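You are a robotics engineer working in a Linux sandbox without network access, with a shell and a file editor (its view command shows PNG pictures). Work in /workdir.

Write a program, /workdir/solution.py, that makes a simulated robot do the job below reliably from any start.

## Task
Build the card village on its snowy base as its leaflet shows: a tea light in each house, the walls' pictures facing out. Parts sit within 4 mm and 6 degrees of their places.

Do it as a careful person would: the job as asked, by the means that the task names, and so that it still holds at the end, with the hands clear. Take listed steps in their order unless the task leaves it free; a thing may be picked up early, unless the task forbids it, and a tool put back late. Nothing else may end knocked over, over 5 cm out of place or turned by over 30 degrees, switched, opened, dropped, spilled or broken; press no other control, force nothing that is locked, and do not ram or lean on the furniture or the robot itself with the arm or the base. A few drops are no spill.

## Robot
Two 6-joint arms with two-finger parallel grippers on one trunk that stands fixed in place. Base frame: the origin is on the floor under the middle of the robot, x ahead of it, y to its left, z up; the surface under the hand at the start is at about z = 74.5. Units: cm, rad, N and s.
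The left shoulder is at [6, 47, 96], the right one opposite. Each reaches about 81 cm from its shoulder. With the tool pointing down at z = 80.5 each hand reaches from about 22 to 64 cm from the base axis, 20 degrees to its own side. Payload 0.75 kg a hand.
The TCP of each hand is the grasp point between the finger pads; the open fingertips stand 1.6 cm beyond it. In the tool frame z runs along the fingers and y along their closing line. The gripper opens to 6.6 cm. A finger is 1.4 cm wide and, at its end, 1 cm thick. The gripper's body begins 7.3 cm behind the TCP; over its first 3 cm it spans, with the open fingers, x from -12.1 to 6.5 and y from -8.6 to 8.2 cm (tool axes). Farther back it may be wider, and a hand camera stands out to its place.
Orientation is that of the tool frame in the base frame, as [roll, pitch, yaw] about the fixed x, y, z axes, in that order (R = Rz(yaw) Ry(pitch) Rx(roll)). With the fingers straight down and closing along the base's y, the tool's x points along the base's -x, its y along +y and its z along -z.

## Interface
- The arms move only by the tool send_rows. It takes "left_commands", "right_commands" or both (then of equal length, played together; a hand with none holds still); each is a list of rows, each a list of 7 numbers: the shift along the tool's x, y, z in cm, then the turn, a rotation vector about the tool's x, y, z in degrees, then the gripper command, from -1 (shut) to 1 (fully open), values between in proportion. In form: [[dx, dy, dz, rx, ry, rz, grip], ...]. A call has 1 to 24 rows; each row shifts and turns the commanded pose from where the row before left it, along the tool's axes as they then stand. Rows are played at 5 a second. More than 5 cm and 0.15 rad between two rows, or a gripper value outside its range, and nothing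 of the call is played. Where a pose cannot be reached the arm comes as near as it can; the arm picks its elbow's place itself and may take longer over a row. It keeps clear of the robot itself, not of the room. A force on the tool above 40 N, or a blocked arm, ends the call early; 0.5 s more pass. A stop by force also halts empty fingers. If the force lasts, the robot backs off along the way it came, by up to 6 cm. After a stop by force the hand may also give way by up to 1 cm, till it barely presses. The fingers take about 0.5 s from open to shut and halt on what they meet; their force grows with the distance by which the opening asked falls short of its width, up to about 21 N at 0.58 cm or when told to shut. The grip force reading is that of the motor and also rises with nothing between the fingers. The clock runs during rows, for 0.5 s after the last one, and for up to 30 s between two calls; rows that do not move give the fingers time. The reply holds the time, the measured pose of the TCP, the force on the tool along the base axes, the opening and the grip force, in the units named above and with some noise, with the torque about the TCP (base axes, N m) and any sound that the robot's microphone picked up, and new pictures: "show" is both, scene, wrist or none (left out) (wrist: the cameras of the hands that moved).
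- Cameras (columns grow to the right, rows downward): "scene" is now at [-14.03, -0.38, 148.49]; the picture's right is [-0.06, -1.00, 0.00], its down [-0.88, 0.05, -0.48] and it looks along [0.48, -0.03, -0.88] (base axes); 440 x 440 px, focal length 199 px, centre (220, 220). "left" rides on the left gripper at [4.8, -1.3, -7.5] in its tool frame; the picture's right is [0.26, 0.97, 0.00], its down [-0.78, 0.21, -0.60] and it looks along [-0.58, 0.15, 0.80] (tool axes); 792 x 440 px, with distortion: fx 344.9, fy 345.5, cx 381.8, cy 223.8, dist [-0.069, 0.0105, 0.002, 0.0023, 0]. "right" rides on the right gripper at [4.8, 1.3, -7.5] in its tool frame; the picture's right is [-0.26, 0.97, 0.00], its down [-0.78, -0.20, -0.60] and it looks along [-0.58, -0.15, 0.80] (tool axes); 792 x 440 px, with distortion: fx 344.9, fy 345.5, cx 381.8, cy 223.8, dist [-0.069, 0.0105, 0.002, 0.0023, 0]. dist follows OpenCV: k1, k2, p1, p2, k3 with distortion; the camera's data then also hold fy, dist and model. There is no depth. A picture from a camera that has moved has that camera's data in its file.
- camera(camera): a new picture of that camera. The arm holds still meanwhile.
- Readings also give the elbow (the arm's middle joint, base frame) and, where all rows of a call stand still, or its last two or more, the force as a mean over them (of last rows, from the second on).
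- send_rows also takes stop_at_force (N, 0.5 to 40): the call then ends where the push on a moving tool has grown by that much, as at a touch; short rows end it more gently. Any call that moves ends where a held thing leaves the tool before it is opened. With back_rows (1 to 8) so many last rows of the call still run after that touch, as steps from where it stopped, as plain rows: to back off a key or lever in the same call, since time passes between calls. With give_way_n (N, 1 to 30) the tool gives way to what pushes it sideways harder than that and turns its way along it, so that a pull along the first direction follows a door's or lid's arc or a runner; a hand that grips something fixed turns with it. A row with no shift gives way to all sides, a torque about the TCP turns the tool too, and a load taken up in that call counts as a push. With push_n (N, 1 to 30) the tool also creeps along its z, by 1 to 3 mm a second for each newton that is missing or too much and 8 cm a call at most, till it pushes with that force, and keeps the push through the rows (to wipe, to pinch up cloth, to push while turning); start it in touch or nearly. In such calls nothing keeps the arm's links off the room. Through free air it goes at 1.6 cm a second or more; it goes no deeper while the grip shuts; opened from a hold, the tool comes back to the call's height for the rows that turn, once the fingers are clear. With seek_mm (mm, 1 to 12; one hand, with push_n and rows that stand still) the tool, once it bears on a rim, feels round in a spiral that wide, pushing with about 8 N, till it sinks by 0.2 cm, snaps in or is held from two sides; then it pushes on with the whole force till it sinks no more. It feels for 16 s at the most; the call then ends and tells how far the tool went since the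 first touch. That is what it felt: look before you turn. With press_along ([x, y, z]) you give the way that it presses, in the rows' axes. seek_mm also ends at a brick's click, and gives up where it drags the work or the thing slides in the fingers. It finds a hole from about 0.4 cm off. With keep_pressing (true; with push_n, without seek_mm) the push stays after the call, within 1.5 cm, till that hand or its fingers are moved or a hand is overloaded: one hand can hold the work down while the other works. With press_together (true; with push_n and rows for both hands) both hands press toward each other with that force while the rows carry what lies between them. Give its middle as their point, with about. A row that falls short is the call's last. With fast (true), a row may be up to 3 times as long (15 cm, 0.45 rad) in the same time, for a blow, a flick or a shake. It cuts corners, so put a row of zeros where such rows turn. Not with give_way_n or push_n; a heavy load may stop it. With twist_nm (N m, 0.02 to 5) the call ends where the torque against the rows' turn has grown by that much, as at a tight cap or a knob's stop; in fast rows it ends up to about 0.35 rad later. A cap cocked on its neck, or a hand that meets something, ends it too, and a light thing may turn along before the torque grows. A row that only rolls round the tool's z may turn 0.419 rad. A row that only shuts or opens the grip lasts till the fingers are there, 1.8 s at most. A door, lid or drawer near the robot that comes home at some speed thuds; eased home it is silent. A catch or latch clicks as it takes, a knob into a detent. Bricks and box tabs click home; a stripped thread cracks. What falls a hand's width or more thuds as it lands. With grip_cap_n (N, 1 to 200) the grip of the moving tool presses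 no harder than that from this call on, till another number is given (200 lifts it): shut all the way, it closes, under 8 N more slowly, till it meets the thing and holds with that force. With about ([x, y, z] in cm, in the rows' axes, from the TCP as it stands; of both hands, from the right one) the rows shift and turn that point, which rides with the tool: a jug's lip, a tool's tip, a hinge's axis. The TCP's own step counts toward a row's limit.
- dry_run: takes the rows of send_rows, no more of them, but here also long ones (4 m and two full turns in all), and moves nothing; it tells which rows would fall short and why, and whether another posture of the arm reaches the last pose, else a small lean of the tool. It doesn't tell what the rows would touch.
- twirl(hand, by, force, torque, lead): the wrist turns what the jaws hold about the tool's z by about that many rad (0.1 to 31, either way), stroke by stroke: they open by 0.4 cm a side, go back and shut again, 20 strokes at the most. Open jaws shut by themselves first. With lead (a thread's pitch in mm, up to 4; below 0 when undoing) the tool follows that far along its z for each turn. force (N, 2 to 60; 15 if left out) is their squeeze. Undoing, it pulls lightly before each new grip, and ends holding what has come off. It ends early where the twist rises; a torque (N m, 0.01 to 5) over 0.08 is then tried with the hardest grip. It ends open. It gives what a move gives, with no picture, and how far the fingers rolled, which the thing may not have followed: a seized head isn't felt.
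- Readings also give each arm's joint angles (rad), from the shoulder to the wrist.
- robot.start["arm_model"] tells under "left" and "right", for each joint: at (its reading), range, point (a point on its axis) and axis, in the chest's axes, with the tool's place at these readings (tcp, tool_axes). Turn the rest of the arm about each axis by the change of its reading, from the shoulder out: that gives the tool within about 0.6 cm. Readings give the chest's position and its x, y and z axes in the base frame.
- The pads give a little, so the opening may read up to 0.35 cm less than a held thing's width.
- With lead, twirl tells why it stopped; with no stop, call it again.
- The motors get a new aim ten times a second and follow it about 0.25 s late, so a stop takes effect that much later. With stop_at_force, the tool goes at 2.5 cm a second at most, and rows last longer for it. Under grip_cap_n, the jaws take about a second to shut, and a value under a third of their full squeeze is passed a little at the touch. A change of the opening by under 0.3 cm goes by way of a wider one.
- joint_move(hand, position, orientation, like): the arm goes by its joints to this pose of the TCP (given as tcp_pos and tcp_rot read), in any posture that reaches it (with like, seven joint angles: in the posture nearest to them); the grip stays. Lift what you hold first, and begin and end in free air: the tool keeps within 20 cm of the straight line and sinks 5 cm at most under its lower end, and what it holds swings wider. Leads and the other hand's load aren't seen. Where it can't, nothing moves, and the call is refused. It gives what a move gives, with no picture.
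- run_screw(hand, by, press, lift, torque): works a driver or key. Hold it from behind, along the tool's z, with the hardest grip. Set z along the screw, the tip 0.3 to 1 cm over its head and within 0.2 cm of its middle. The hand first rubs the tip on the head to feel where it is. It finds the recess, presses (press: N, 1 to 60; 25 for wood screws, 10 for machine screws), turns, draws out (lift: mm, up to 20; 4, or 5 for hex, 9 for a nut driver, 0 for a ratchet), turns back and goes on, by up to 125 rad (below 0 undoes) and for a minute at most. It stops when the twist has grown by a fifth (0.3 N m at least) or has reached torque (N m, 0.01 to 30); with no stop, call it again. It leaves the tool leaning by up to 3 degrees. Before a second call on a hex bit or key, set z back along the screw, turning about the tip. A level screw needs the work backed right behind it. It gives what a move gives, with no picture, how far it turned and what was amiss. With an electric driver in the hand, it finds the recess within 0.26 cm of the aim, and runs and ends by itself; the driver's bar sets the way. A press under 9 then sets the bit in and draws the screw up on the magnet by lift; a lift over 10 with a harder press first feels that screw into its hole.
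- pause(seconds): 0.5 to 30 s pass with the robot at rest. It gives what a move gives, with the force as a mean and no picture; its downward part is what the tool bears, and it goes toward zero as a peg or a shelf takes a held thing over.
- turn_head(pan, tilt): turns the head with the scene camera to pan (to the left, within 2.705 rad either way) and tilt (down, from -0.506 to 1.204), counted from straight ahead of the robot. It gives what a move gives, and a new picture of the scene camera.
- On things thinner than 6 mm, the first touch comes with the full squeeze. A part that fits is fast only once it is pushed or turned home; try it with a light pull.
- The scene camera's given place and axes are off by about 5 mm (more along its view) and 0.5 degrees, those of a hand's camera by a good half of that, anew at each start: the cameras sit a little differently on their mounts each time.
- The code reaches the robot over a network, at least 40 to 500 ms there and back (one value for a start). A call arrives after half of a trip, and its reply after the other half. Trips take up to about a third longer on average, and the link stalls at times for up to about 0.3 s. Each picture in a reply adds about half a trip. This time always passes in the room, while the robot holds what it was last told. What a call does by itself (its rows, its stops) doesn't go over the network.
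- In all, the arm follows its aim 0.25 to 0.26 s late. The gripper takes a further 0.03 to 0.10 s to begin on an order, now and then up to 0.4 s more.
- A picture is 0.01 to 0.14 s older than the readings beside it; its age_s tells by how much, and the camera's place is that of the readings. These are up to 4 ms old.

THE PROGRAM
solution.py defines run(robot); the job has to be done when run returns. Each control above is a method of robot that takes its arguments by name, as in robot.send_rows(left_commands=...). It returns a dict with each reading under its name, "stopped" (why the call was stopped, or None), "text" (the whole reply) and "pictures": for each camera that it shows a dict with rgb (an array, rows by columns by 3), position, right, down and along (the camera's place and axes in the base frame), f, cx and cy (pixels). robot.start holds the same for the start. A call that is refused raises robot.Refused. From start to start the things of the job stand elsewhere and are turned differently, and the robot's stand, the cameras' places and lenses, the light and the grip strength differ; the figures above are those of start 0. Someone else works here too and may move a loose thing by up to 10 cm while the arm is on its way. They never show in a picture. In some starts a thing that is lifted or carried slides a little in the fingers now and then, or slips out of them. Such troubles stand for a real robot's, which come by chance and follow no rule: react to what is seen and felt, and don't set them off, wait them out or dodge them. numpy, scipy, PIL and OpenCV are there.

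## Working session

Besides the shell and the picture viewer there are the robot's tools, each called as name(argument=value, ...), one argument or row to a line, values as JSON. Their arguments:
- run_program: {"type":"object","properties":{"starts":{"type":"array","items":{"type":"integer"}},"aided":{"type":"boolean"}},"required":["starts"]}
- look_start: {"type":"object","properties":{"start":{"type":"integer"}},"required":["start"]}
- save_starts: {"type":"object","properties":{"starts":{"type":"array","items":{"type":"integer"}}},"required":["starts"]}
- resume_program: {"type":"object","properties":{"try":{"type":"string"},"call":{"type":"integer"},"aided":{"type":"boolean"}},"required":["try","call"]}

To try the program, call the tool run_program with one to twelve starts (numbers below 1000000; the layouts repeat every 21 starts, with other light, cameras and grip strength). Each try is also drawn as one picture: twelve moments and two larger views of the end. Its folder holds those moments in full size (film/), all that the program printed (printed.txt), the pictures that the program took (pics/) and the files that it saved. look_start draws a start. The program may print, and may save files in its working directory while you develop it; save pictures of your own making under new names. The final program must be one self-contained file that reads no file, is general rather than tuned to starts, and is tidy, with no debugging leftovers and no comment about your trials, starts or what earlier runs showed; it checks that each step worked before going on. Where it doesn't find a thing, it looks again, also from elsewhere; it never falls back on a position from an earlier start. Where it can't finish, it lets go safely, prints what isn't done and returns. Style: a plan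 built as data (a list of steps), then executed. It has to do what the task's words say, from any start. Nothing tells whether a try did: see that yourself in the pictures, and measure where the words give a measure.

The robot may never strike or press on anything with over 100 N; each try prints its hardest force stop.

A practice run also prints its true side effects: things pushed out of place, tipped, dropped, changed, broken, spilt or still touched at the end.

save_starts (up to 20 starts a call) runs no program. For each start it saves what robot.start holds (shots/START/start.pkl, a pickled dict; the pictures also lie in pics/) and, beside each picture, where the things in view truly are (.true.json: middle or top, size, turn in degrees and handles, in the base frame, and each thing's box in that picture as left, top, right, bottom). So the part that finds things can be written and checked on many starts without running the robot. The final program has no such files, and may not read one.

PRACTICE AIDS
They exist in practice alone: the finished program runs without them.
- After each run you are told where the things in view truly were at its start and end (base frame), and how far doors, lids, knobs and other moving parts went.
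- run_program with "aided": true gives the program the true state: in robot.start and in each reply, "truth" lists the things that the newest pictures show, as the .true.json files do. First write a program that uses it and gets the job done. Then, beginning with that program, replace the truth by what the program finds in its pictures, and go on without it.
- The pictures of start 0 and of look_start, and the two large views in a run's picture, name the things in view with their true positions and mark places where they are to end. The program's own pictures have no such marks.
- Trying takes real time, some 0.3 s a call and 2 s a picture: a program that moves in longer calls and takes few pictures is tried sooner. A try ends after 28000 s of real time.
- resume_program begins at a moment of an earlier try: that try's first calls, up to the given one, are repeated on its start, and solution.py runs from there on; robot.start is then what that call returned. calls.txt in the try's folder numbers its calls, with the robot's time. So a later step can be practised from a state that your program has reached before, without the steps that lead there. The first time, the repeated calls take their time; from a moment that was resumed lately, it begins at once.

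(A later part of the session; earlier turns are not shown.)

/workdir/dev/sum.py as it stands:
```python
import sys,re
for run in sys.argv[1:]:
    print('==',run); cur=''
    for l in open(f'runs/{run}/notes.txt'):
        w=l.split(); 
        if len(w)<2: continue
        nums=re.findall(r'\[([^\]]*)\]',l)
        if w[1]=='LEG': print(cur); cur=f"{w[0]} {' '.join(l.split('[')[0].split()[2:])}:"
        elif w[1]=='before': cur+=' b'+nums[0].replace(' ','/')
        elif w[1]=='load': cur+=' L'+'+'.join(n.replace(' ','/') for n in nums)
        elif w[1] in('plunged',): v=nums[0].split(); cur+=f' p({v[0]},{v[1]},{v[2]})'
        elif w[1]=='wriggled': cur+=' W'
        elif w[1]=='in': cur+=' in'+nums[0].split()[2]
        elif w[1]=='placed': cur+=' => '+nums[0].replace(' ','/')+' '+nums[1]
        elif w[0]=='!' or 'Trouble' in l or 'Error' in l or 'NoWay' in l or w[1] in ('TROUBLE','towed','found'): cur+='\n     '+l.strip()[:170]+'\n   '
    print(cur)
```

run_program(
  starts=[21,22,23,24,4,13,19,10],
)

```text
start 21: the program ran to its end; ended at 2395 s after 830 calls; force stops 0; side effects: none; picture: runs/021_start21/film.png
truly, at the start (base frame, cm): village base middle [36.4, -2.8, 75.4], turned -81.0 degrees; battery tea light middle [64.0, 9.4, 76.3], turned 20.0 degrees; snowy roof middle [41.1, 21.0, 77.5], turned -87.0 degrees; door wall middle [49.8, -6.3, 79.6], turned -90.0 degrees; gable wall middle [56.1, 0.0, 79.6], turned -90.0 degrees; window wall middle [50.0, 18.9, 78.0], turned -90.0 degrees; window wall middle [49.7, -23.1, 78.0], turned -90.0 degrees; battery tea light middle [32.0, -27.8, 76.3], turned -111.0 degrees; snowy roof middle [40.5, -25.4, 77.5], turned -95.0 degrees; door wall middle [56.2, 16.8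, 80.6], turned -90.0 degrees; gable wall middle [56.0, -16.8, 80.6], turned -90.0 degrees; window wall middle [56.0, -8.4, 79.0], turned -90.0 degrees; window wall middle [49.9, 2.1, 79.0], turned -90.0 degrees; short fir half middle [49.9, 10.5, 78.5], turned -90.0 degrees; tall fir half middle [56.1, 8.4, 79.7], turned -90.0 degrees; short fir half middle [49.8, -14.7, 78.5], turned -90.0 degrees
truly, at the end (base frame, cm): village base middle [36.5, -3.3, 75.4], turned -81.0 degrees; snowy roof middle [37.0, 1.7, 83.3], turned 98.0 degrees; door wall middle [33.6, 1.2, 79.6], turned -81.0 degrees; gable wall middle [40.2, 2.2, 79.6], turned 99.0 degrees; window wall middle [36.5, 4.6, 78.0], turned -170.0 degrees; snowy roof middle [39.5, -8.1, 84.7], turned 98.0 degrees; door wall middle [35.6, -8.5, 80.6], turned -81.0 degrees; gable wall middle [46.1, -15.0, 76.1], turned 9.0 degrees; window wall middle [38.1, -5.4, 79.0], turned -171.0 degrees; window wall middle [38.8, -10.5, 79.0], turned 9.0 degrees; short fir half middle [32.3, 8.7, 78.5], turned -81.0 degrees; tall fir half middle [32.3, 8.7, 80.6], turned 9.0 degrees; short fir half middle [36.3, -16.1, 78.5], turned -81.0 degrees; tall fir half middle [36.3, -16.1, 80.6], turned -171.0 degrees; hook-backed envelope middle [37.2, -36.8, 75.9], turned -90.0 degrees; folded red t-shirt middle [45.2, 38.5, 77.6], turned -89.0 degrees
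Setback: the roof sits askew
Setback: the roof sits askew
Setback: the fingers do not get round the roof
The village is built.
calls 830 real 3412 pic 374 move 2324 cpu 471 MB 291

start 22: the program ran to its end; ended at 2100 s after 712 calls; force stops 0; side effects: none; picture: runs/021_start22/film.png
truly, at the start (base frame, cm): village base middle [37.0, 4.2, 75.4], turned -87.0 degrees; battery tea light middle [34.3, 27.0, 76.3], turned 174.0 degrees; snowy roof middle [42.2, 26.2, 77.5], turned -90.0 degrees; door wall middle [51.9, -0.2, 79.6], turned -90.0 degrees; gable wall middle [58.1, 6.2, 79.6], turned -90.0 degrees; window wall middle [51.9, 25.0, 78.0], turned -90.0 degrees; window wall middle [51.9, -17.0, 78.0], turned -90.0 degrees; snowy roof middle [36.9, -22.4, 77.5], turned 164.0 degrees; door wall middle [58.1, 23.0, 80.6], turned -90.0 degrees; gable wall middle [58.1, -10.6, 80.6], turned -90.0 degrees; window wall middle [58.1, -2.2, 79.0], turned -90.0 degrees; window wall middle [51.9, 8.2, 79.0], turned -90.0 degrees; short fir half middle [51.9, 16.6, 78.5], turned -90.0 degrees; tall fir half middle [58.1, 14.6, 79.7], turned -90.0 degrees; short fir half middle [51.9, -8.6, 78.5], turned -90.0 degrees; tall fir half middle [58.1, -19.0, 79.7], turned -90.0 degrees
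truly, at the end (base frame, cm): village base middle [37.0, 4.2, 75.4], turned -87.0 degrees; snowy roof middle [37.7, 9.2, 83.3], turned -87.0 degrees; door wall middle [34.6, 9.0, 79.6], turned -87.0 degrees; gable wall middle [41.2, 9.4, 79.6], turned 93.0 degrees; window wall middle [37.8, 12.1, 78.0], turned -177.0 degrees; battery tea light middle [38.4, -0.5, 77.8], turned 162.0 degrees; snowy roof middle [38.4, -0.7, 85.3], turned -87.0 degrees; door wall middle [35.1, -0.9, 80.6], turned -87.0 degrees; gable wall middle [41.9, -0.5, 80.6], turned 93.0 degrees; window wall middle [38.3, 2.0, 79.0], turned -177.0 degrees; short fir half middle [34.1, 16.6, 78.5], turned 93.0 degrees; tall fir half middle [34.1, 16.6, 80.6], turned -177.0 degrees; short fir half middle [35.6, -8.5, 78.5], turned -87.0 degrees; hook-backed envelope middle [37.2, -31.8, 75.9], turned -90.0 degrees; envelope rest middle [41.5, -31.8, 75.1], turned 0.0 degrees; folded red t-shirt middle [45.2, 43.5, 77.6], turned -89.0 degrees
Setback: the fingers do not get round the red window
Setback: the roof sits askew
The village is built.
calls 712 real 2893 pic 344 move 1990 cpu 348 MB 292

start 23: the program ran to its end; ended at 2616 s after 860 calls; force stops 0; side effects: village roof red is still touched; picture: runs/021_start23/film.png
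truly, at the start (base frame, cm): village base middle [34.2, -14.3, 75.4], turned -90.0 degrees; battery tea light middle [28.3, 10.6, 76.3], turned 54.0 degrees; snowy roof middle [37.0, 9.6, 77.5], turned -99.0 degrees; door wall middle [52.7, -17.8, 79.6], turned -89.0 degrees; gable wall middle [58.8, -11.3, 79.6], turned -89.0 degrees; window wall middle [52.4, 7.4, 78.0], turned -89.0 degrees; window wall middle [52.9, -34.6, 78.0], turned -89.0 degrees; battery tea light middle [45.6, -15.2, 76.3], turned 81.0 degrees; snowy roof middle [67.3, -22.7, 77.5], turned 172.0 degrees; door wall middle [58.6, 5.5, 80.6], turned -89.0 degrees; gable wall middle [59.0, -28.1, 80.6], turned -89.0 degrees; window wall middle [58.9, -19.7, 79.0], turned -89.0 degrees; window wall middle [52.6, -9.4, 79.0], turned -89.0 degrees; short fir half middle [52.5, -1.0, 78.5], turned -89.0 degrees; tall fir half middle [58.7, -2.9, 79.7], turned -89.0 degrees; short fir half middle [52.8, -26.2, 78.5], turned -89.0 degrees
truly, at the end (base frame, cm): village base middle [34.3, -14.6, 75.4], turned -90.0 degrees; snowy roof middle [28.0, -33.2, 102.3], turned 116.0 degrees; door wall middle [32.5, -9.7, 79.6], turned -90.0 degrees; gable wall middle [38.8, -9.7, 79.6], turned 90.0 degrees; window wall middle [35.5, -12.7, 78.0], turned 0.0 degrees; window wall middle [35.5, -6.7, 78.0], turned 180.0 degrees; battery tea light middle [35.5, -19.4, 77.8], turned -136.0 degrees; snowy roof middle [35.6, -9.7, 83.3], turned -91.0 degrees; door wall middle [32.5, -19.5, 80.6], turned -90.0 degrees; gable wall middle [43.9, -19.4, 75.5], turned 90.0 degrees; window wall middle [35.5, -22.1, 79.0], turned 0.0 degrees; window wall middle [35.5, -16.9, 79.0], turned -180.0 degrees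; short fir half middle [32.1, -2.0, 78.5], turned -90.0 degrees; tall fir half middle [32.1, -27.2, 80.6], turned 178.0 degrees; short fir half middle [32.1, -27.2, 78.5], turned 90.0 degrees; tall fir half middle [32.1, -2.0, 80.6], turned 0.0 degrees
Setback: the blue window is not seen in the fingers
Setback: the blue window sits askew
Setback: the roof sits askew
Setback: the roof sits askew
Setback: the roof sits askew
Setback: the roof sits askew
Setback: the roof sits askew
Setback: the roof sits askew
Setback: the roof sits askew
Setback: the roof has slid in the fingers
Setback: no hand can bring the next parts to their places
Setback: no hand can bring the next parts to their places
Setback: no hand can bring the next parts to their places
Setback: no hand can bring the next parts to their places
Setback: no hand can bring the next parts to their places
Setback: no hand can bring the next parts to their places
Setback: no hand can bring the next parts to their places
Setback: no hand can bring the next parts to their places
Setback: no hand can bring the next parts to their places
Setback: no hand can bring the next parts to their places
Not done: roof (blue side).
calls 860 real 3626 pic 409 move 2601 cpu 412 MB 290

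start 24: the program ran to its end; ended at 1046 s after 291 calls; force stops 0; side effects: none; picture: runs/021_start24/film.png
truly, at the start (base frame, cm): village base middle [36.7, -12.3, 75.4], turned -96.0 degrees; battery tea light middle [33.2, 9.7, 76.3], turned 112.0 degrees; snowy roof middle [42.2, 11.2, 77.5], turned -90.0 degrees; door wall middle [52.9, -14.4, 79.6], turned -98.0 degrees; gable wall middle [59.9, -9.0, 79.6], turned -98.0 degrees; window wall middle [56.5, 10.5, 78.0], turned -98.0 degrees; window wall middle [50.4, -31.1, 78.0], turned -98.0 degrees; battery tea light middle [31.3, -35.8, 76.3], turned -17.0 degrees; snowy roof middle [42.2, -35.2, 77.5], turned -90.0 degrees; door wall middle [62.4, 7.6, 80.6], turned -98.0 degrees; gable wall middle [57.5, -25.6, 80.6], turned -98.0 degrees; window wall middle [58.7, -17.3, 79.0], turned -98.0 degrees; window wall middle [54.1, -6.1, 79.0], turned -98.0 degrees; short fir half middle [55.3, 2.2, 78.5], turned -98.0 degrees; tall fir half middle [61.1, -0.7, 79.7], turned -98.0 degrees; short fir half middle [51.6, -22.7, 78.5], turned -98.0 degrees
truly, at the end (base frame, cm): village base middle [36.7, -12.4, 75.4], turned -96.0 degrees; battery tea light middle [38.3, -7.6, 77.8], turned -44.0 degrees; snowy roof middle [48.8, 11.0, 77.5], turned -90.0 degrees; door wall middle [52.8, -17.3, 79.6], turned -98.0 degrees; gable wall middle [59.9, -11.7, 79.6], turned -99.0 degrees; window wall middle [56.7, 7.7, 78.0], turned -99.0 degrees; window wall middle [50.3, -33.7, 78.0], turned -99.0 degrees; battery tea light middle [37.3, -17.5, 77.8], turned -94.0 degrees; snowy roof middle [42.2, -35.2, 77.5], turned -90.0 degrees; door wall middle [62.5, 4.9, 80.6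], turned -99.0 degrees; gable wall middle [57.4, -28.3, 80.6], turned -99.0 degrees; window wall middle [58.6, -20.0, 79.0], turned -99.0 degrees; window wall middle [54.1, -8.8, 79.0], turned -99.0 degrees; short fir half middle [55.4, -0.5, 78.5], turned -99.0 degrees; tall fir half middle [61.2, -3.4, 79.7], turned -99.0 degrees; short fir half middle [51.5, -25.4, 78.5], turned -98.0 degrees
Setback: the roof is not where it was
Setback: no hand can bring the next parts to their places
Setback: no hand can bring the next parts to their places
Setback: no hand can bring the next parts to their places
Setback: no hand can bring the next parts to their places
Setback: no hand can bring the next parts to their places
Setback: no hand can bring the next parts to their places
Setback: no hand can bring the next parts to their places
Setback: no hand can bring the next parts to their places
Setback: no hand can bring the next parts to their places
Setback: no hand can bring the next parts to their places
Setback: no hand can bring the next parts to their places
Setback: no hand can bring the next parts to their places
Setback: no hand can bring the next parts to their places
Setback: no hand can bring the next parts to their places
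Setback: no hand can bring the next parts to their places
Setback: no hand can bring the next parts to their places
Setback: no hand can bring the next parts to their places
Setback: no hand can bring the next parts to their places
Setback: no hand can bring the next parts to their places
Not done: door (red side), gable (red side), door (blue side), gable (blue side), window (red side), window (red side), window (blue side), window (blue side), roof (red side), roof (blue side), short (red side), short (blue side), tall (red side), tall (blue side).
calls 291 real 1526 pic 117 move 823 cpu 397 MB 291

start 4: the program ran to its end; ended at 2599 s after 874 calls; force stops 0; side effects: none; picture: runs/021_start4/film.png
truly, at the start (base frame, cm): village base middle [40.7, -2.2, 75.4], turned 97.0 degrees; battery tea light middle [28.7, 18.9, 76.3], turned -123.0 degrees; snowy roof middle [37.2, 20.4, 77.5], turned -96.0 degrees; door wall middle [53.4, -4.1, 79.6], turned -87.0 degrees; gable wall middle [59.2, 2.6, 79.6], turned -87.0 degrees; window wall middle [51.9, 21.0, 78.0], turned -87.0 degrees; window wall middle [54.4, -20.9, 78.0], turned -87.0 degrees; battery tea light middle [29.5, -35.8, 76.3], turned -56.0 degrees; snowy roof middle [42.0, -24.6, 77.5], turned -92.0 degrees; door wall middle [58.2, 19.4, 80.6], turned -87.0 degrees; gable wall middle [60.2, -14.2, 80.6], turned -87.0 degrees; window wall middle [59.7, -5.8, 79.0], turned -87.0 degrees; window wall middle [52.9, 4.2, 79.0], turned -87.0 degrees; short fir half middle [52.4, 12.6, 78.5], turned -87.0 degrees; tall fir half middle [58.7, 11.0, 79.7], turned -87.0 degrees; short fir half middle [53.9, -12.5, 78.5], turned -87.0 degrees
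truly, at the end (base frame, cm): village base middle [40.6, -2.2, 75.4], turned 96.0 degrees; snowy roof middle [38.7, 2.5, 85.3], turned -84.0 degrees; door wall middle [43.2, -6.9, 79.6], turned 96.0 degrees; gable wall middle [36.6, -7.6, 79.6], turned -84.0 degrees; window wall middle [39.7, -4.3, 78.0], turned -173.0 degrees; snowy roof middle [40.0, -7.3, 83.3], turned -84.0 degrees; door wall middle [41.8, 2.9, 80.6], turned 96.0 degrees; gable wall middle [35.4, 2.2, 80.6], turned -84.0 degrees; window wall middle [38.5, 5.4, 79.0], turned -174.0 degrees; short fir half middle [41.3, 10.6, 78.5], turned -83.0 degrees; tall fir half middle [41.3, 10.6, 80.6], turned -174.0 degrees; short fir half middle [44.2, -14.5, 78.5], turned -83.0 degrees; tall fir half middle [44.2, -14.5, 80.6], turned -173.0 degrees; hook-backed envelope middle [37.2, -36.8, 75.9], turned -90.0 degrees; envelope rest middle [41.5, -36.8, 75.1], turned 0.0 degrees; folded red t-shirt middle [45.2, 38.5, 77.6], turned -89.0 degrees
Setback: no hand can take the red window to its place
Setback: the rack is not where it was
Setback: the rack is not to be found
Setback: the fingers do not get round the short
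The village is built.
calls 874 real 3549 pic 378 move 2518 cpu 448 MB 293

start 13: the program ran to its end; ended at 2505 s after 830 calls; force stops 0; side effects: none; picture: runs/021_start13/film.png
truly, at the start (base frame, cm): village base middle [33.5, -12.9, 75.4], turned -88.0 degrees; battery tea light middle [45.3, -15.8, 76.3], turned 146.0 degrees; snowy roof middle [42.5, 10.4, 77.5], turned -85.0 degrees; door wall middle [54.3, -14.8, 79.6], turned -89.0 degrees; gable wall middle [60.4, -8.4, 79.6], turned -89.0 degrees; window wall middle [54.0, 10.4, 78.0], turned -89.0 degrees; window wall middle [54.5, -31.6, 78.0], turned -89.0 degrees; battery tea light middle [32.3, -37.4, 76.3], turned 34.0 degrees; snowy roof middle [45.5, -36.7, 77.5], turned -94.0 degrees; door wall middle [60.2, 8.4, 80.6], turned -89.0 degrees; gable wall middle [60.6, -25.2, 80.6], turned -89.0 degrees; window wall middle [60.5, -16.8, 79.0], turned -89.0 degrees; window wall middle [54.2, -6.4, 79.0], turned -89.0 degrees; short fir half middle [54.1, 2.0, 78.5], turned -89.0 degrees; tall fir half middle [60.3, 0.0, 79.7], turned -89.0 degrees; short fir half middle [54.4, -23.2, 78.5], turned -89.0 degrees
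truly, at the end (base frame, cm): village base middle [33.4, -12.9, 75.4], turned -87.0 degrees; snowy roof middle [34.5, -8.0, 83.3], turned 93.0 degrees; door wall middle [31.1, -8.1, 79.6], turned -87.0 degrees; gable wall middle [37.7, -7.8, 79.6], turned 93.0 degrees; window wall middle [34.2, -5.0, 78.0], turned -178.0 degrees; snowy roof middle [34.7, -17.8, 85.3], turned 92.0 degrees; door wall middle [31.9, -17.9, 80.6], turned -87.0 degrees; gable wall middle [38.2, -17.6, 80.6], turned 93.0 degrees; window wall middle [35.0, -20.7, 79.0], turned 2.0 degrees; window wall middle [34.7, -14.8, 79.0], turned -177.0 degrees; short fir half middle [30.6, -0.5, 78.5], turned -87.0 degrees; tall fir half middle [30.6, -0.5, 80.6], turned 1.0 degrees; short fir half middle [31.8, -25.6, 78.5], turned -87.0 degrees; tall fir half middle [31.8, -25.6, 80.6], turned 3.0 degrees; folded red t-shirt middle [45.2, 28.5, 77.6], turned -89.0 degrees; hook-backed envelope middle [37.2, -46.8, 75.9], turned -90.0 degrees
Setback: the blue window is not seen in the fingers
Setback: the blue window is not seen in the fingers
Setback: the roof sits askew
Setback: the roof sits askew
The village is built.
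calls 830 real 3285 pic 397 move 2365 cpu 314 MB 294

start 19: the program ran to its end; ended at 2271 s after 750 calls; force stops 0; side effects: none; picture: runs/021_start19/film.png
truly, at the start (base frame, cm): village base middle [35.8, -2.8, 75.4], turned -88.0 degrees; battery tea light middle [27.1, 30.4, 76.3], turned 45.0 degrees; snowy roof middle [36.9, 20.9, 77.5], turned -73.0 degrees; door wall middle [51.6, -4.7, 79.6], turned -93.0 degrees; gable wall middle [58.1, 1.4, 79.6], turned -93.0 degrees; window wall middle [52.8, 20.5, 78.0], turned -93.0 degrees; window wall middle [50.7, -21.5, 78.0], turned -93.0 degrees; battery tea light middle [32.5, -24.2, 76.3], turned 83.0 degrees; snowy roof middle [42.7, -27.1, 77.5], turned -90.0 degrees; door wall middle [58.9, 18.2, 80.6], turned -93.0 degrees; gable wall middle [57.2, -15.4, 80.6], turned -93.0 degrees; window wall middle [57.7, -7.0, 79.0], turned -93.0 degrees; window wall middle [52.0, 3.7, 79.0], turned -93.0 degrees; short fir half middle [52.4, 12.1, 78.5], turned -93.0 degrees; tall fir half middle [58.5, 9.8, 79.7], turned -93.0 degrees; short fir half middle [51.1, -13.1, 78.5], turned -93.0 degrees
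truly, at the end (base frame, cm): village base middle [35.8, -2.8, 75.4], turned -87.0 degrees; snowy roof middle [36.9, 2.2, 83.3], turned 92.0 degrees; door wall middle [33.8, 2.0, 79.6], turned -87.0 degrees; battery tea light middle [37.2, -7.5, 77.8], turned -28.0 degrees; snowy roof middle [37.2, -7.6, 85.3], turned 92.0 degrees; door wall middle [33.8, -7.8, 80.6], turned -87.0 degrees; gable wall middle [40.7, -7.5, 80.6], turned 93.0 degrees; window wall middle [37.1, -4.7, 79.0], turned -177.0 degrees; short fir half middle [33.0, 9.7, 78.5], turned -88.0 degrees; tall fir half middle [33.0, 9.7, 80.6], turned 2.0 degrees; short fir half middle [34.2, -15.4, 78.5], turned -87.0 degrees; tall fir half middle [34.2, -15.4, 80.6], turned 3.0 degrees; hook-backed envelope middle [37.2, -36.8, 75.9], turned -90.0 degrees; folded red t-shirt middle [45.2, 38.5, 77.6], turned -89.0 degrees; envelope rest middle [41.5, -36.8, 75.1], turned 0.0 degrees; folded red t-shirt middle [45.5, 38.9, 75.5], turned -91.0 degrees
The village is built.
calls 750 real 2975 pic 351 move 2155 cpu 279 MB 291

start 10: the program ran to its end; ended at 1867 s after 674 calls; force stops 0; side effects: none; picture: runs/021_start10/film.png
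truly, at the start (base frame, cm): village base middle [34.7, -8.8, 75.4], turned -96.0 degrees; battery tea light middle [36.9, 14.7, 76.3], turned -157.0 degrees; snowy roof middle [66.4, 11.4, 77.5], turned -156.0 degrees; door wall middle [51.9, -10.2, 79.6], turned -90.0 degrees; gable wall middle [58.1, -3.8, 79.6], turned -90.0 degrees; window wall middle [51.9, 15.0, 78.0], turned -90.0 degrees; window wall middle [51.9, -27.0, 78.0], turned -90.0 degrees; battery tea light middle [33.5, -34.8, 76.3], turned 86.0 degrees; snowy roof middle [43.1, -32.3, 77.5], turned 157.0 degrees; door wall middle [58.1, 13.0, 80.6], turned -90.0 degrees; gable wall middle [58.1, -20.6, 80.6], turned -90.0 degrees; window wall middle [58.1, -12.2, 79.0], turned -90.0 degrees; window wall middle [51.9, -1.8, 79.0], turned -90.0 degrees; short fir half middle [51.9, 6.6, 78.5], turned -90.0 degrees; tall fir half middle [58.1, 4.6, 79.7], turned -90.0 degrees; short fir half middle [51.9, -18.6, 78.5], turned -90.0 degrees
truly, at the end (base frame, cm): village base middle [34.6, -9.0, 75.4], turned -96.0 degrees; snowy roof middle [36.2, -4.3, 83.3], turned -96.0 degrees; door wall middle [33.1, -3.9, 79.6], turned -96.0 degrees; gable wall middle [39.2, -4.6, 79.6], turned 84.0 degrees; window wall middle [36.6, -1.3, 78.0], turned 174.0 degrees; snowy roof middle [35.3, -14.0, 85.3], turned -96.0 degrees; door wall middle [31.9, -13.7, 80.6], turned -96.0 degrees; gable wall middle [38.7, -14.4, 80.6], turned 84.0 degrees; window wall middle [35.6, -11.0, 79.0], turned 174.0 degrees; short fir half middle [37.5, 2.3, 76.1], turned -96.0 degrees; tall fir half middle [34.0, 2.8, 80.8], turned -5.0 degrees; short fir half middle [31.1, -21.3, 78.5], turned 84.0 degrees; tall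 fir half middle [31.1, -21.3, 80.6], turned -5.0 degrees; hook-backed envelope middle [37.2, -41.8, 75.9], turned -90.0 degrees; folded red t-shirt middle [45.2, 33.5, 77.6], turned -89.0 degrees; envelope rest middle [41.5, -41.8, 75.1], turned 0.0 degrees
Setback: the tall is not seen in the fingers
Setback: the tall has slid in the fingers
The village is built.
calls 674 real 2700 pic 327 move 2013 cpu 237 MB 293
```

```bash
cd /workdir; sed -i "s/'TROUBLE','towed','found'/'TROUBLE','towed','found','TOW','doubted','resight'/; s/elif w\[0\]=='!' or 'Trouble' in l or 'Error' in l or 'NoWay' in l or/elif w[0]=='!' or 'Error' in l or/" dev/sum.py; python dev/sum.py 021_start21 021_start10
```

```text
== 021_start21

     76 TOW short left [-3.00 -1.20 0.00 0.00 -0.00 2.50]
    b24/30
     99 found rack [0.22 -0.28 -0.02 0.01 -0.01 -1.31]
   
     99 towed [0.71 -0.35 -0.02 0.00 -0.00 -1.13]
   
     99 TOW red window right [-0.72 0.33 0.02 -0.00 0.00 1.13]
    b21/24
     124 found rack [-0.02 -0.05 -0.02 0.00 -0.02 0.12]
   
     124 towed [0.22 0.15 -0.02 -0.00 -0.01 0.01]
   
     124 TOW blue window left [-0.22 -0.15 0.02 0.00 0.01 -0.01]
    b54/56
     157 found rack [-0.03 0.02 -0.01 0.00 0.00 0.08]
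   
     157 towed [0.21 0.16 -0.01 -0.00 0.01 0.00]
   
     157 TOW blue window left [-0.21 -0.16 0.01 0.00 -0.01 -0.00]
    b49/56
     174 found rack [-0.08 -0.02 -0.00 0.00 -0.00 -0.01]
   
     174 towed [0.11 0.15 0.00 -0.00 0.00 0.07]
   
174 light right: b48/48 L40/46+42/46 p(0.16,-0.06,0.00) L44/46+46/46 in0.04 => 96/96 0.02 -0.00 0.04 -0.20 -0.01 -0.00
200 light left: b46/48 L18/31+32/37 p(-0.22,0.04,0.25) L17/30+30/36 p(-0.16,0.08,0.07) L22/31+35/36 in0.08 => 89/96 -0.09 0.03 0.04 -0.79 -0.01 0.00
231 blue door left: b36/37 L31/31+191/202 p(-0.11,-0.05,0.58) L31/31+179/191 in0.01 => 233/243 -0.02 0.01 -0.03 0.11 -0.08 -0.15
258 red door right: b34/40 L13/17+112/118 p(0.04,-0.00,0.11) L14/17+90/101 in-0.02 => 139/162 0.02 -0.00 -0.03 0.13 0.05 0.12
292 blue gable right: b34/40 L14/16+132/147 p(0.05,0.08,0.53) L16/16+106/132 in-0.05 => 150/208 0.05 0.01 -0.01 -3.10 0.10 -0.04
319 red gable left: b39/40 L20/20+116/127 p(-0.10,0.01,0.61) L19/20+102/112 in0.01 => 172/184 -0.19 0.01 -0.01 0.23 -0.23 0.02
345 red gable left: b40/40 L16/16+101/119 p(0.08,0.01,0.44) W L16/16+79/104 in-0.12 => 169/184 -0.00 -0.01 -0.04 3.91 -0.01 0.06
370 red window left: b38/38 L27/31+80/96 L20/26+51/73 p(0.20,-0.33,0.88) L27/31+56/74 p(-0.30,0.18,0.87) W L9/13+36/66 in0.68 L16/26+53/74 p(0.12,0.08,0.77) L14/21+27/42 in0.00 => 63/116 -0.03 0.00 0.02 0.02 -0.03 0.14
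410 red window right: b24/24 L19/21+79/101 L13/18+49/74 p(0.14,0.02,0.76) L8/11+38/61 in-0.01 => 94/110 -0.04 -0.00 -0.04 -0.11 -0.05 -0.05
446 blue window right: b36/47 L23/30+164/197 p(0.12,-0.08,0.71) L22/30+157/178 in-0.03 => 223/263 -0.04 0.02 -0.02 0.02 0.01 0.09
480 blue window right: b22/24 L24/25+77/80 L20/28+134/190 p(0.07,0.03,0.14) L4/10+114/181 in-0.01 => 161/229 -0.06 0.00 -0.01 0.72 -0.03 -0.07
515 blue window right: b39/46 L27/27+147/186 p(0.12,-0.07,0.61) L24/27+141/168 in-0.03 => 211/257 -0.03 0.01 -0.01 0.08 -0.06 -0.04
544 blue window right: b23/26 L25/28+28/32 L18/27+15/18 p(-0.09,-0.07,0.50) L17/28+4/5 in0.02 => 33/40 0.02 0.01 -0.00 -0.29 -0.02 -0.06
577 roof left: b119/121 L84/104+83/95 p(0.14,0.15,0.54) L87/104+74/92 in-0.05 => 194/228 0.00 0.08 -0.04 -0.66 0.19 0.06
605 roof right: b131/132 L70/110+69/95 p(0.11,-0.03,0.01) L81/111+72/90 in-0.02 => 38/228 -0.04 0.03 -0.01 -2.82 -0.08 -0.04
     633 resight roof 38 228 159 [0.05 -0.23 -0.54 -5.99 0.26 0.49]
   
     633 TROUBLE the roof sits askew
   
633 roof right: b105/132 L75/112+58/86 p(-0.02,0.19,-0.16) L73/112+72/94 in-0.17 => 45/236 -0.12 -0.00 -0.01 1.31 0.02 -0.02
     659 resight roof 45 236 181 [0.11 0.29 -0.53 6.71 -0.34 0.53]
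   
     659 TROUBLE the roof sits askew
   
659 roof right: b105/125
     670 TROUBLE the fingers do not get round the roof
   
670 roof right: b15/90
     683 resight roof 41 160 61.30 [0.00 0.00 0.00 0.00 0.00 0.00]
    L16/62+25/98 p(0.23,-0.19,-0.00)
     689 resight roof 41 158 89 [0.08 0.80 -0.13 -0.82 -0.20 -0.65]
    L52/59+74/103 in-0.15 => 39/207 0.14 0.01 0.02 -2.40 0.11 -0.02
     694 resight roof 39 207 58.70 [0.00 0.00 0.00 0.00 0.00 0.00]
   
694 short left: b21/30 L22/30+61/86 p(-0.10,-0.03,0.67) L24/30+42/72 in0.04 => 97/145 0.02 -0.01 0.01 0.09 0.06 -0.02
719 short right: b23/30 L23/27+74/92 p(-0.08,0.04,0.55) L23/27+62/76 in0.04 => 122/145 0.04 -0.03 0.01 4.97 -0.00 0.02
746 tall right: b32/42 L26/38+92/138 p(0.23,-0.29,5.33) L24/39+17/33 in0.08 => 69/106 0.00 -0.00 -0.01 -0.20 -0.07 -0.01
776 tall left: b33/42 L31/40+75/135 p(-0.01,-0.18,6.17) L31/40+95/150 in0.09 => 125/213 -0.06 -0.01 -0.01 0.20 -0.06 0.06 => 88/143 -0.03 -0.01 0.02 0.05 -0.15 0.04 => 114/198 -0.04 0.00 0.00 -0.21 0.06 -0.01 => 28/146 0.05 0.00 0.01 -0.47 0.02 0.06
     822 resight roof 28 146 44.40 [0.00 0.00 0.00 0.00 0.00 0.00]
    => 57/105 -0.06 0.02 -0.03 -2.04 -0.03 -0.08
== 021_start10

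74 light left: b48/48 L33/46+40/46 p(-0.01,-0.05,0.04) L46/48+39/44 in0.03 => 85/96 -0.04 -0.01 0.02 0.71 0.01 -0.00
95 light right: b48/48 L43/46+41/46 p(0.14,-0.12,0.09) L42/46+38/45 in0.07 => 93/96 0.03 -0.01 0.04 0.35 0.02 -0.00
     121 TOW red door right [3.06 -2.39 0.00 -0.00 -0.01 4.98]
    b39/40
     143 found rack [-0.21 0.08 -0.00 -0.00 0.00 -1.34]
   
     143 towed [-0.53 0.13 -0.00 -0.00 0.01 -1.55]
   
143 red door right: b15/37 L11/13+113/140 p(0.12,0.01,0.55) L9/13+94/112 in-0.02 => 149/183 -0.03 0.01 -0.04 -0.11 -0.07 -0.17
170 blue gable right: b40/40 L13/13+90/134 p(0.07,0.05,0.53) L12/13+61/113 in0.00 => 119/175 0.04 -0.02 0.00 -0.17 -0.03 -0.00
197 blue door left: b27/28 L21/21+169/179 p(-0.14,-0.02,0.60) L21/21+158/162 in0.02 => 204/208 -0.01 0.01 -0.04 0.13 -0.04 0.33
228 red gable right: b37/40 L18/18+113/124 p(0.09,-0.07,0.59) L18/18+102/112 in0.02 => 175/183 0.08 0.00 0.02 0.11 0.04 0.01
259 red gable right: b37/39 L12/13+112/120 p(-0.11,0.02,0.51) L13/13+99/108 in0.09 => 165/181 -0.01 -0.01 -0.02 -0.19 0.03 -0.21
283 red window right: b24/24 L6/10+123/148 L8/10+99/122 p(-0.12,0.01,0.60) L6/9+79/115 in-0.07 => 140/168 -0.03 0.01 -0.05 0.04 -0.02 0.06
315 red window left: b23/24 L10/13+69/90 L9/13+50/72 p(0.10,-0.12,0.00) L10/14+41/64 in-0.05 => 89/110 -0.08 0.02 0.04 0.02 -0.08 -0.14
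347 blue window right: b23/23 L5/5+56/107 L4/5+44/91 p(0.13,0.12,0.86) W L4/5+56/80 in0.14 => 90/116 -0.02 0.00 -0.04 -0.22 -0.03 -0.07
388 blue window right: b42/42 L20/25+158/203 L17/23+178/196 p(0.08,-0.07,0.73) L18/25+163/189 in0.08 => 215/246 0.03 -0.00 -0.04 0.27 0.03 0.10
422 roof right: b97/112 L60/91+38/97 p(0.10,-0.09,0.20) L53/89+63/97 in0.00 => 160/206 -0.00 -0.03 -0.08 -0.10 -0.02 -0.01
447 roof left: b104/114 L43/67+70/96 p(0.02,0.06,-0.18) L48/65+63/95 in-0.18 => 171/227 -0.01 0.08 -0.08 0.19 0.03 0.01
477 short right: b25/30 L22/27+52/88 p(0.16,0.03,0.74) W L22/27+42/74 in0.07 => 90/145 0.03 -0.00 0.01 0.11 0.03 0.08
508 short left: b24/30 L21/26+74/85 p(-0.06,-0.04,0.22) L22/26+46/64 in0.01 => 102/131 0.00 0.00 -0.01 -0.12 -0.06 0.06
539 tall right: b26/42 L27/38+117/141 p(0.18,0.21,5.97) L27/38+84/141 in0.12 => 134/225 0.03 0.01 0.03 0.00 0.09 -0.06
566 tall left: b24/26 L15/17+114/130 p(-0.07,0.20,5.10) W
     590 resight tall 29 89 67 [-0.98 0.19 0.23 1.31 11.19 -1.02]
    L12/18+45/89 in0.66 L9/17+106/130 p(-0.15,0.40,5.22) W
     600 resight tall 25 109 40.50 [0.00 0.00 0.00 0.00 0.00 0.00]
    L8/16+17/93
     602 TROUBLE the tall is not seen in the fingers
   
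602 tall left:
     608 resight tall 23 146 90 [-0.95 -0.11 0.43 -0.72 10.70 0.82]
    L7/15+77/96
     609 TROUBLE the tall has slid in the fingers
   
609 tall left: L13/16+107/127 p(-0.09,0.10,0.55) L14/16+63/99 in-0.18 => 119/163 -0.06 -0.01 -0.03 -0.11 -0.08 -0.04
625 tall left: b58/76 L23/31+115/137 p(0.07,-0.21,5.49) W L22/31+88/134 in0.18 => 53/188 -0.06 0.01 0.01 -4.90 -0.10 -0.01
     655 resight tall 53 188 76.90 [0.00 0.00 0.00 0.00 0.00 0.00]
    => 12/144 0.03 0.00 0.01 -1.18 0.04 0.01
     661 resight tall 12 144 23.60 [0.00 0.00 0.00 0.00 0.00 0.00]
    => 101/147 0.01 0.01 0.01 0.02 -0.07 -0.05 => 97/107 0.03 0.01 -0.04 0.03 -0.08 -0.01 => 74/107 -0.08 0.01 -0.03 -0.38 0.02 -0.22
```

View /workdir/runs/021_start21/film.png

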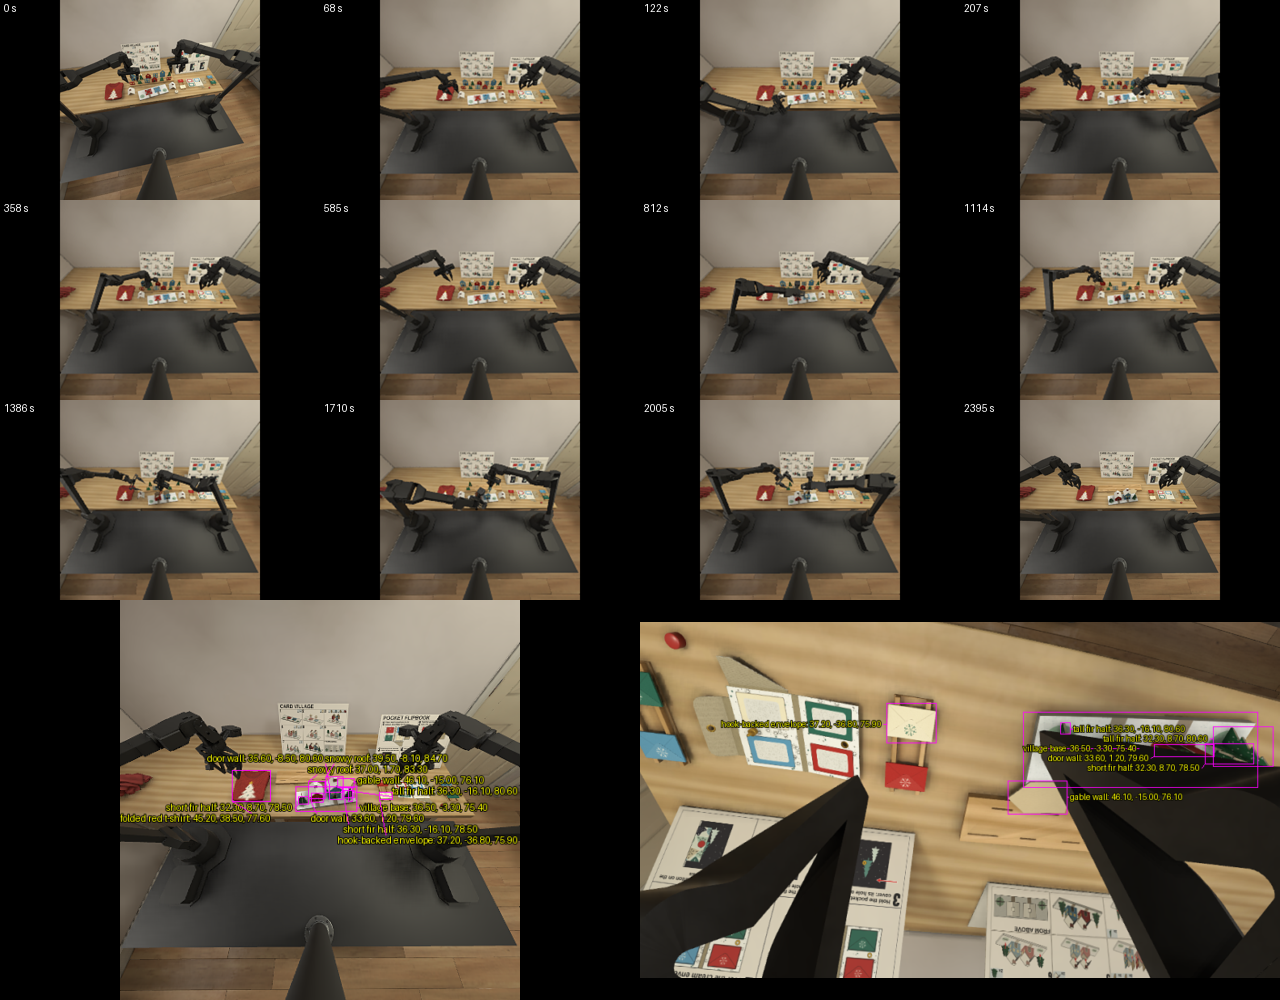

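```bash
cd /workdir; ls runs/021_start21 | grep -v -E '^(look|o0|state)' ; ls runs/021_start21/film runs/021_start21/pics | head -40; cat runs/021_start21/printed.txt; ls runs/021_start21 | grep -E '^o0[2-6]' | tr '\n' ' '
```

```text
calls.txt
film
film.png
log.pkl
moves.pkl
notes.txt
pics
printed.txt
solution.py
survey.pkl
trouble0633.pkl
trouble0659.pkl
trouble0670.pkl
runs/021_start21/film:
00_0s.png
01_68s.png
02_122s.png
03_207s.png
04_358s.png
05_585s.png
06_812s.png
07_1114s.png
08_1386s.png
09_1710s.png
10_2005s.png
11_2395s.png

runs/021_start21/pics:
000_left.json
000_left.png
000_right.json
000_right.png
000_scene.json
000_scene.png
008_scene.json
008_scene.png
014_left.json
014_left.png
020_left.json
020_left.png
026_left.json
026_left.png
032_left.json
032_left.png
036_left.json
036_left.png
043_left.json
043_left.png
050_left.json
050_left.png
054_left.json
054_left.png
056_left.json
Setback: the roof sits askew
Setback: the roof sits askew
Setback: the fingers do not get round the roof
The village is built.
calls 830 real 3412 pic 374 move 2324 cpu 471 MB 291
o0200_0.jpg o0200_1.jpg o0208_0.jpg o0217_0.jpg o0217_1.jpg o0221_0.jpg o0221_1.jpg o0227_0.jpg o0227_1.jpg o0231_0.jpg o0231_1.jpg o0237_0.jpg o0245_0.jpg o0245_1.jpg o0254_0.jpg o0254_1.jpg o0258_0.jpg o0258_1.jpg o0266_0.jpg o0280_0.jpg o0280_1.jpg o0288_0.jpg o0288_1.jpg o0292_0.jpg o0292_1.jpg o0298_0.jpg o0310_0.jpg o0310_1.jpg o0315_0.jpg o0315_1.jpg o0319_0.jpg o0319_1.jpg o0326_0.jpg o0337_0.jpg o0337_1.jpg o0341_0.jpg o0341_1.jpg o0345_0.jpg o0345_1.jpg o0352_0.jpg o0361_0.jpg o0361_1.jpg o0366_0.jpg o0366_1.jpg o0370_0.jpg o0370_1.jpg o0376_0.jpg o0384_0.jpg o0384_1.jpg o0390_0.jpg o0390_1.jpg o0393_0.jpg o0393_1.jpg o0400_0.jpg o0400_1.jpg o0402_0.jpg o0402_1.jpg o0406_0.jpg o0406_1.jpg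 o0410_0.jpg o0410_1.jpg o0417_0.jpg o0427_0.jpg o0427_1.jpg o0439_0.jpg o0439_1.jpg o0442_0.jpg o0442_1.jpg o0446_0.jpg o0446_1.jpg o0452_0.jpg o0471_0.jpg o0471_1.jpg o0476_0.jpg o0476_1.jpg o0480_0.jpg o0480_1.jpg o0488_0.jpg o0501_0.jpg o0501_1.jpg o0507_0.jpg o0507_1.jpg o0511_0.jpg o0511_1.jpg o0515_0.jpg o0515_1.jpg o0521_0.jpg o0531_0.jpg o0531_1.jpg o0540_0.jpg o0540_1.jpg o0544_0.jpg o0544_1.jpg o0552_0.jpg o0560_0.jpg o0560_1.jpg o0569_0.jpg o0569_1.jpg o0573_0.jpg o0573_1.jpg o0577_0.jpg o0577_1.jpg o0584_0.jpg o0594_0.jpg o0594_1.jpg o0601_0.jpg o0601_1.jpg o0605_0.jpg o0605_1.jpg o0613_0.jpg o0624_0.jpg o0624_1.jpg o0629_0.jpg o0629_1.jpg o0633_0.jpg o0633_1.jpg o0639_0.jpg o0649_0.jpg o0649_1.jpg o0655_0.jpg o0655_1.jpg o0659_0.jpg o0659_1.jpg o0665_0.jpg o0674_0.jpg o0683_0.jpg o0683_1.jpg o0690_0.jpg o0690_1.jpg o0694_0.jpg o0694_1.jpg 
```

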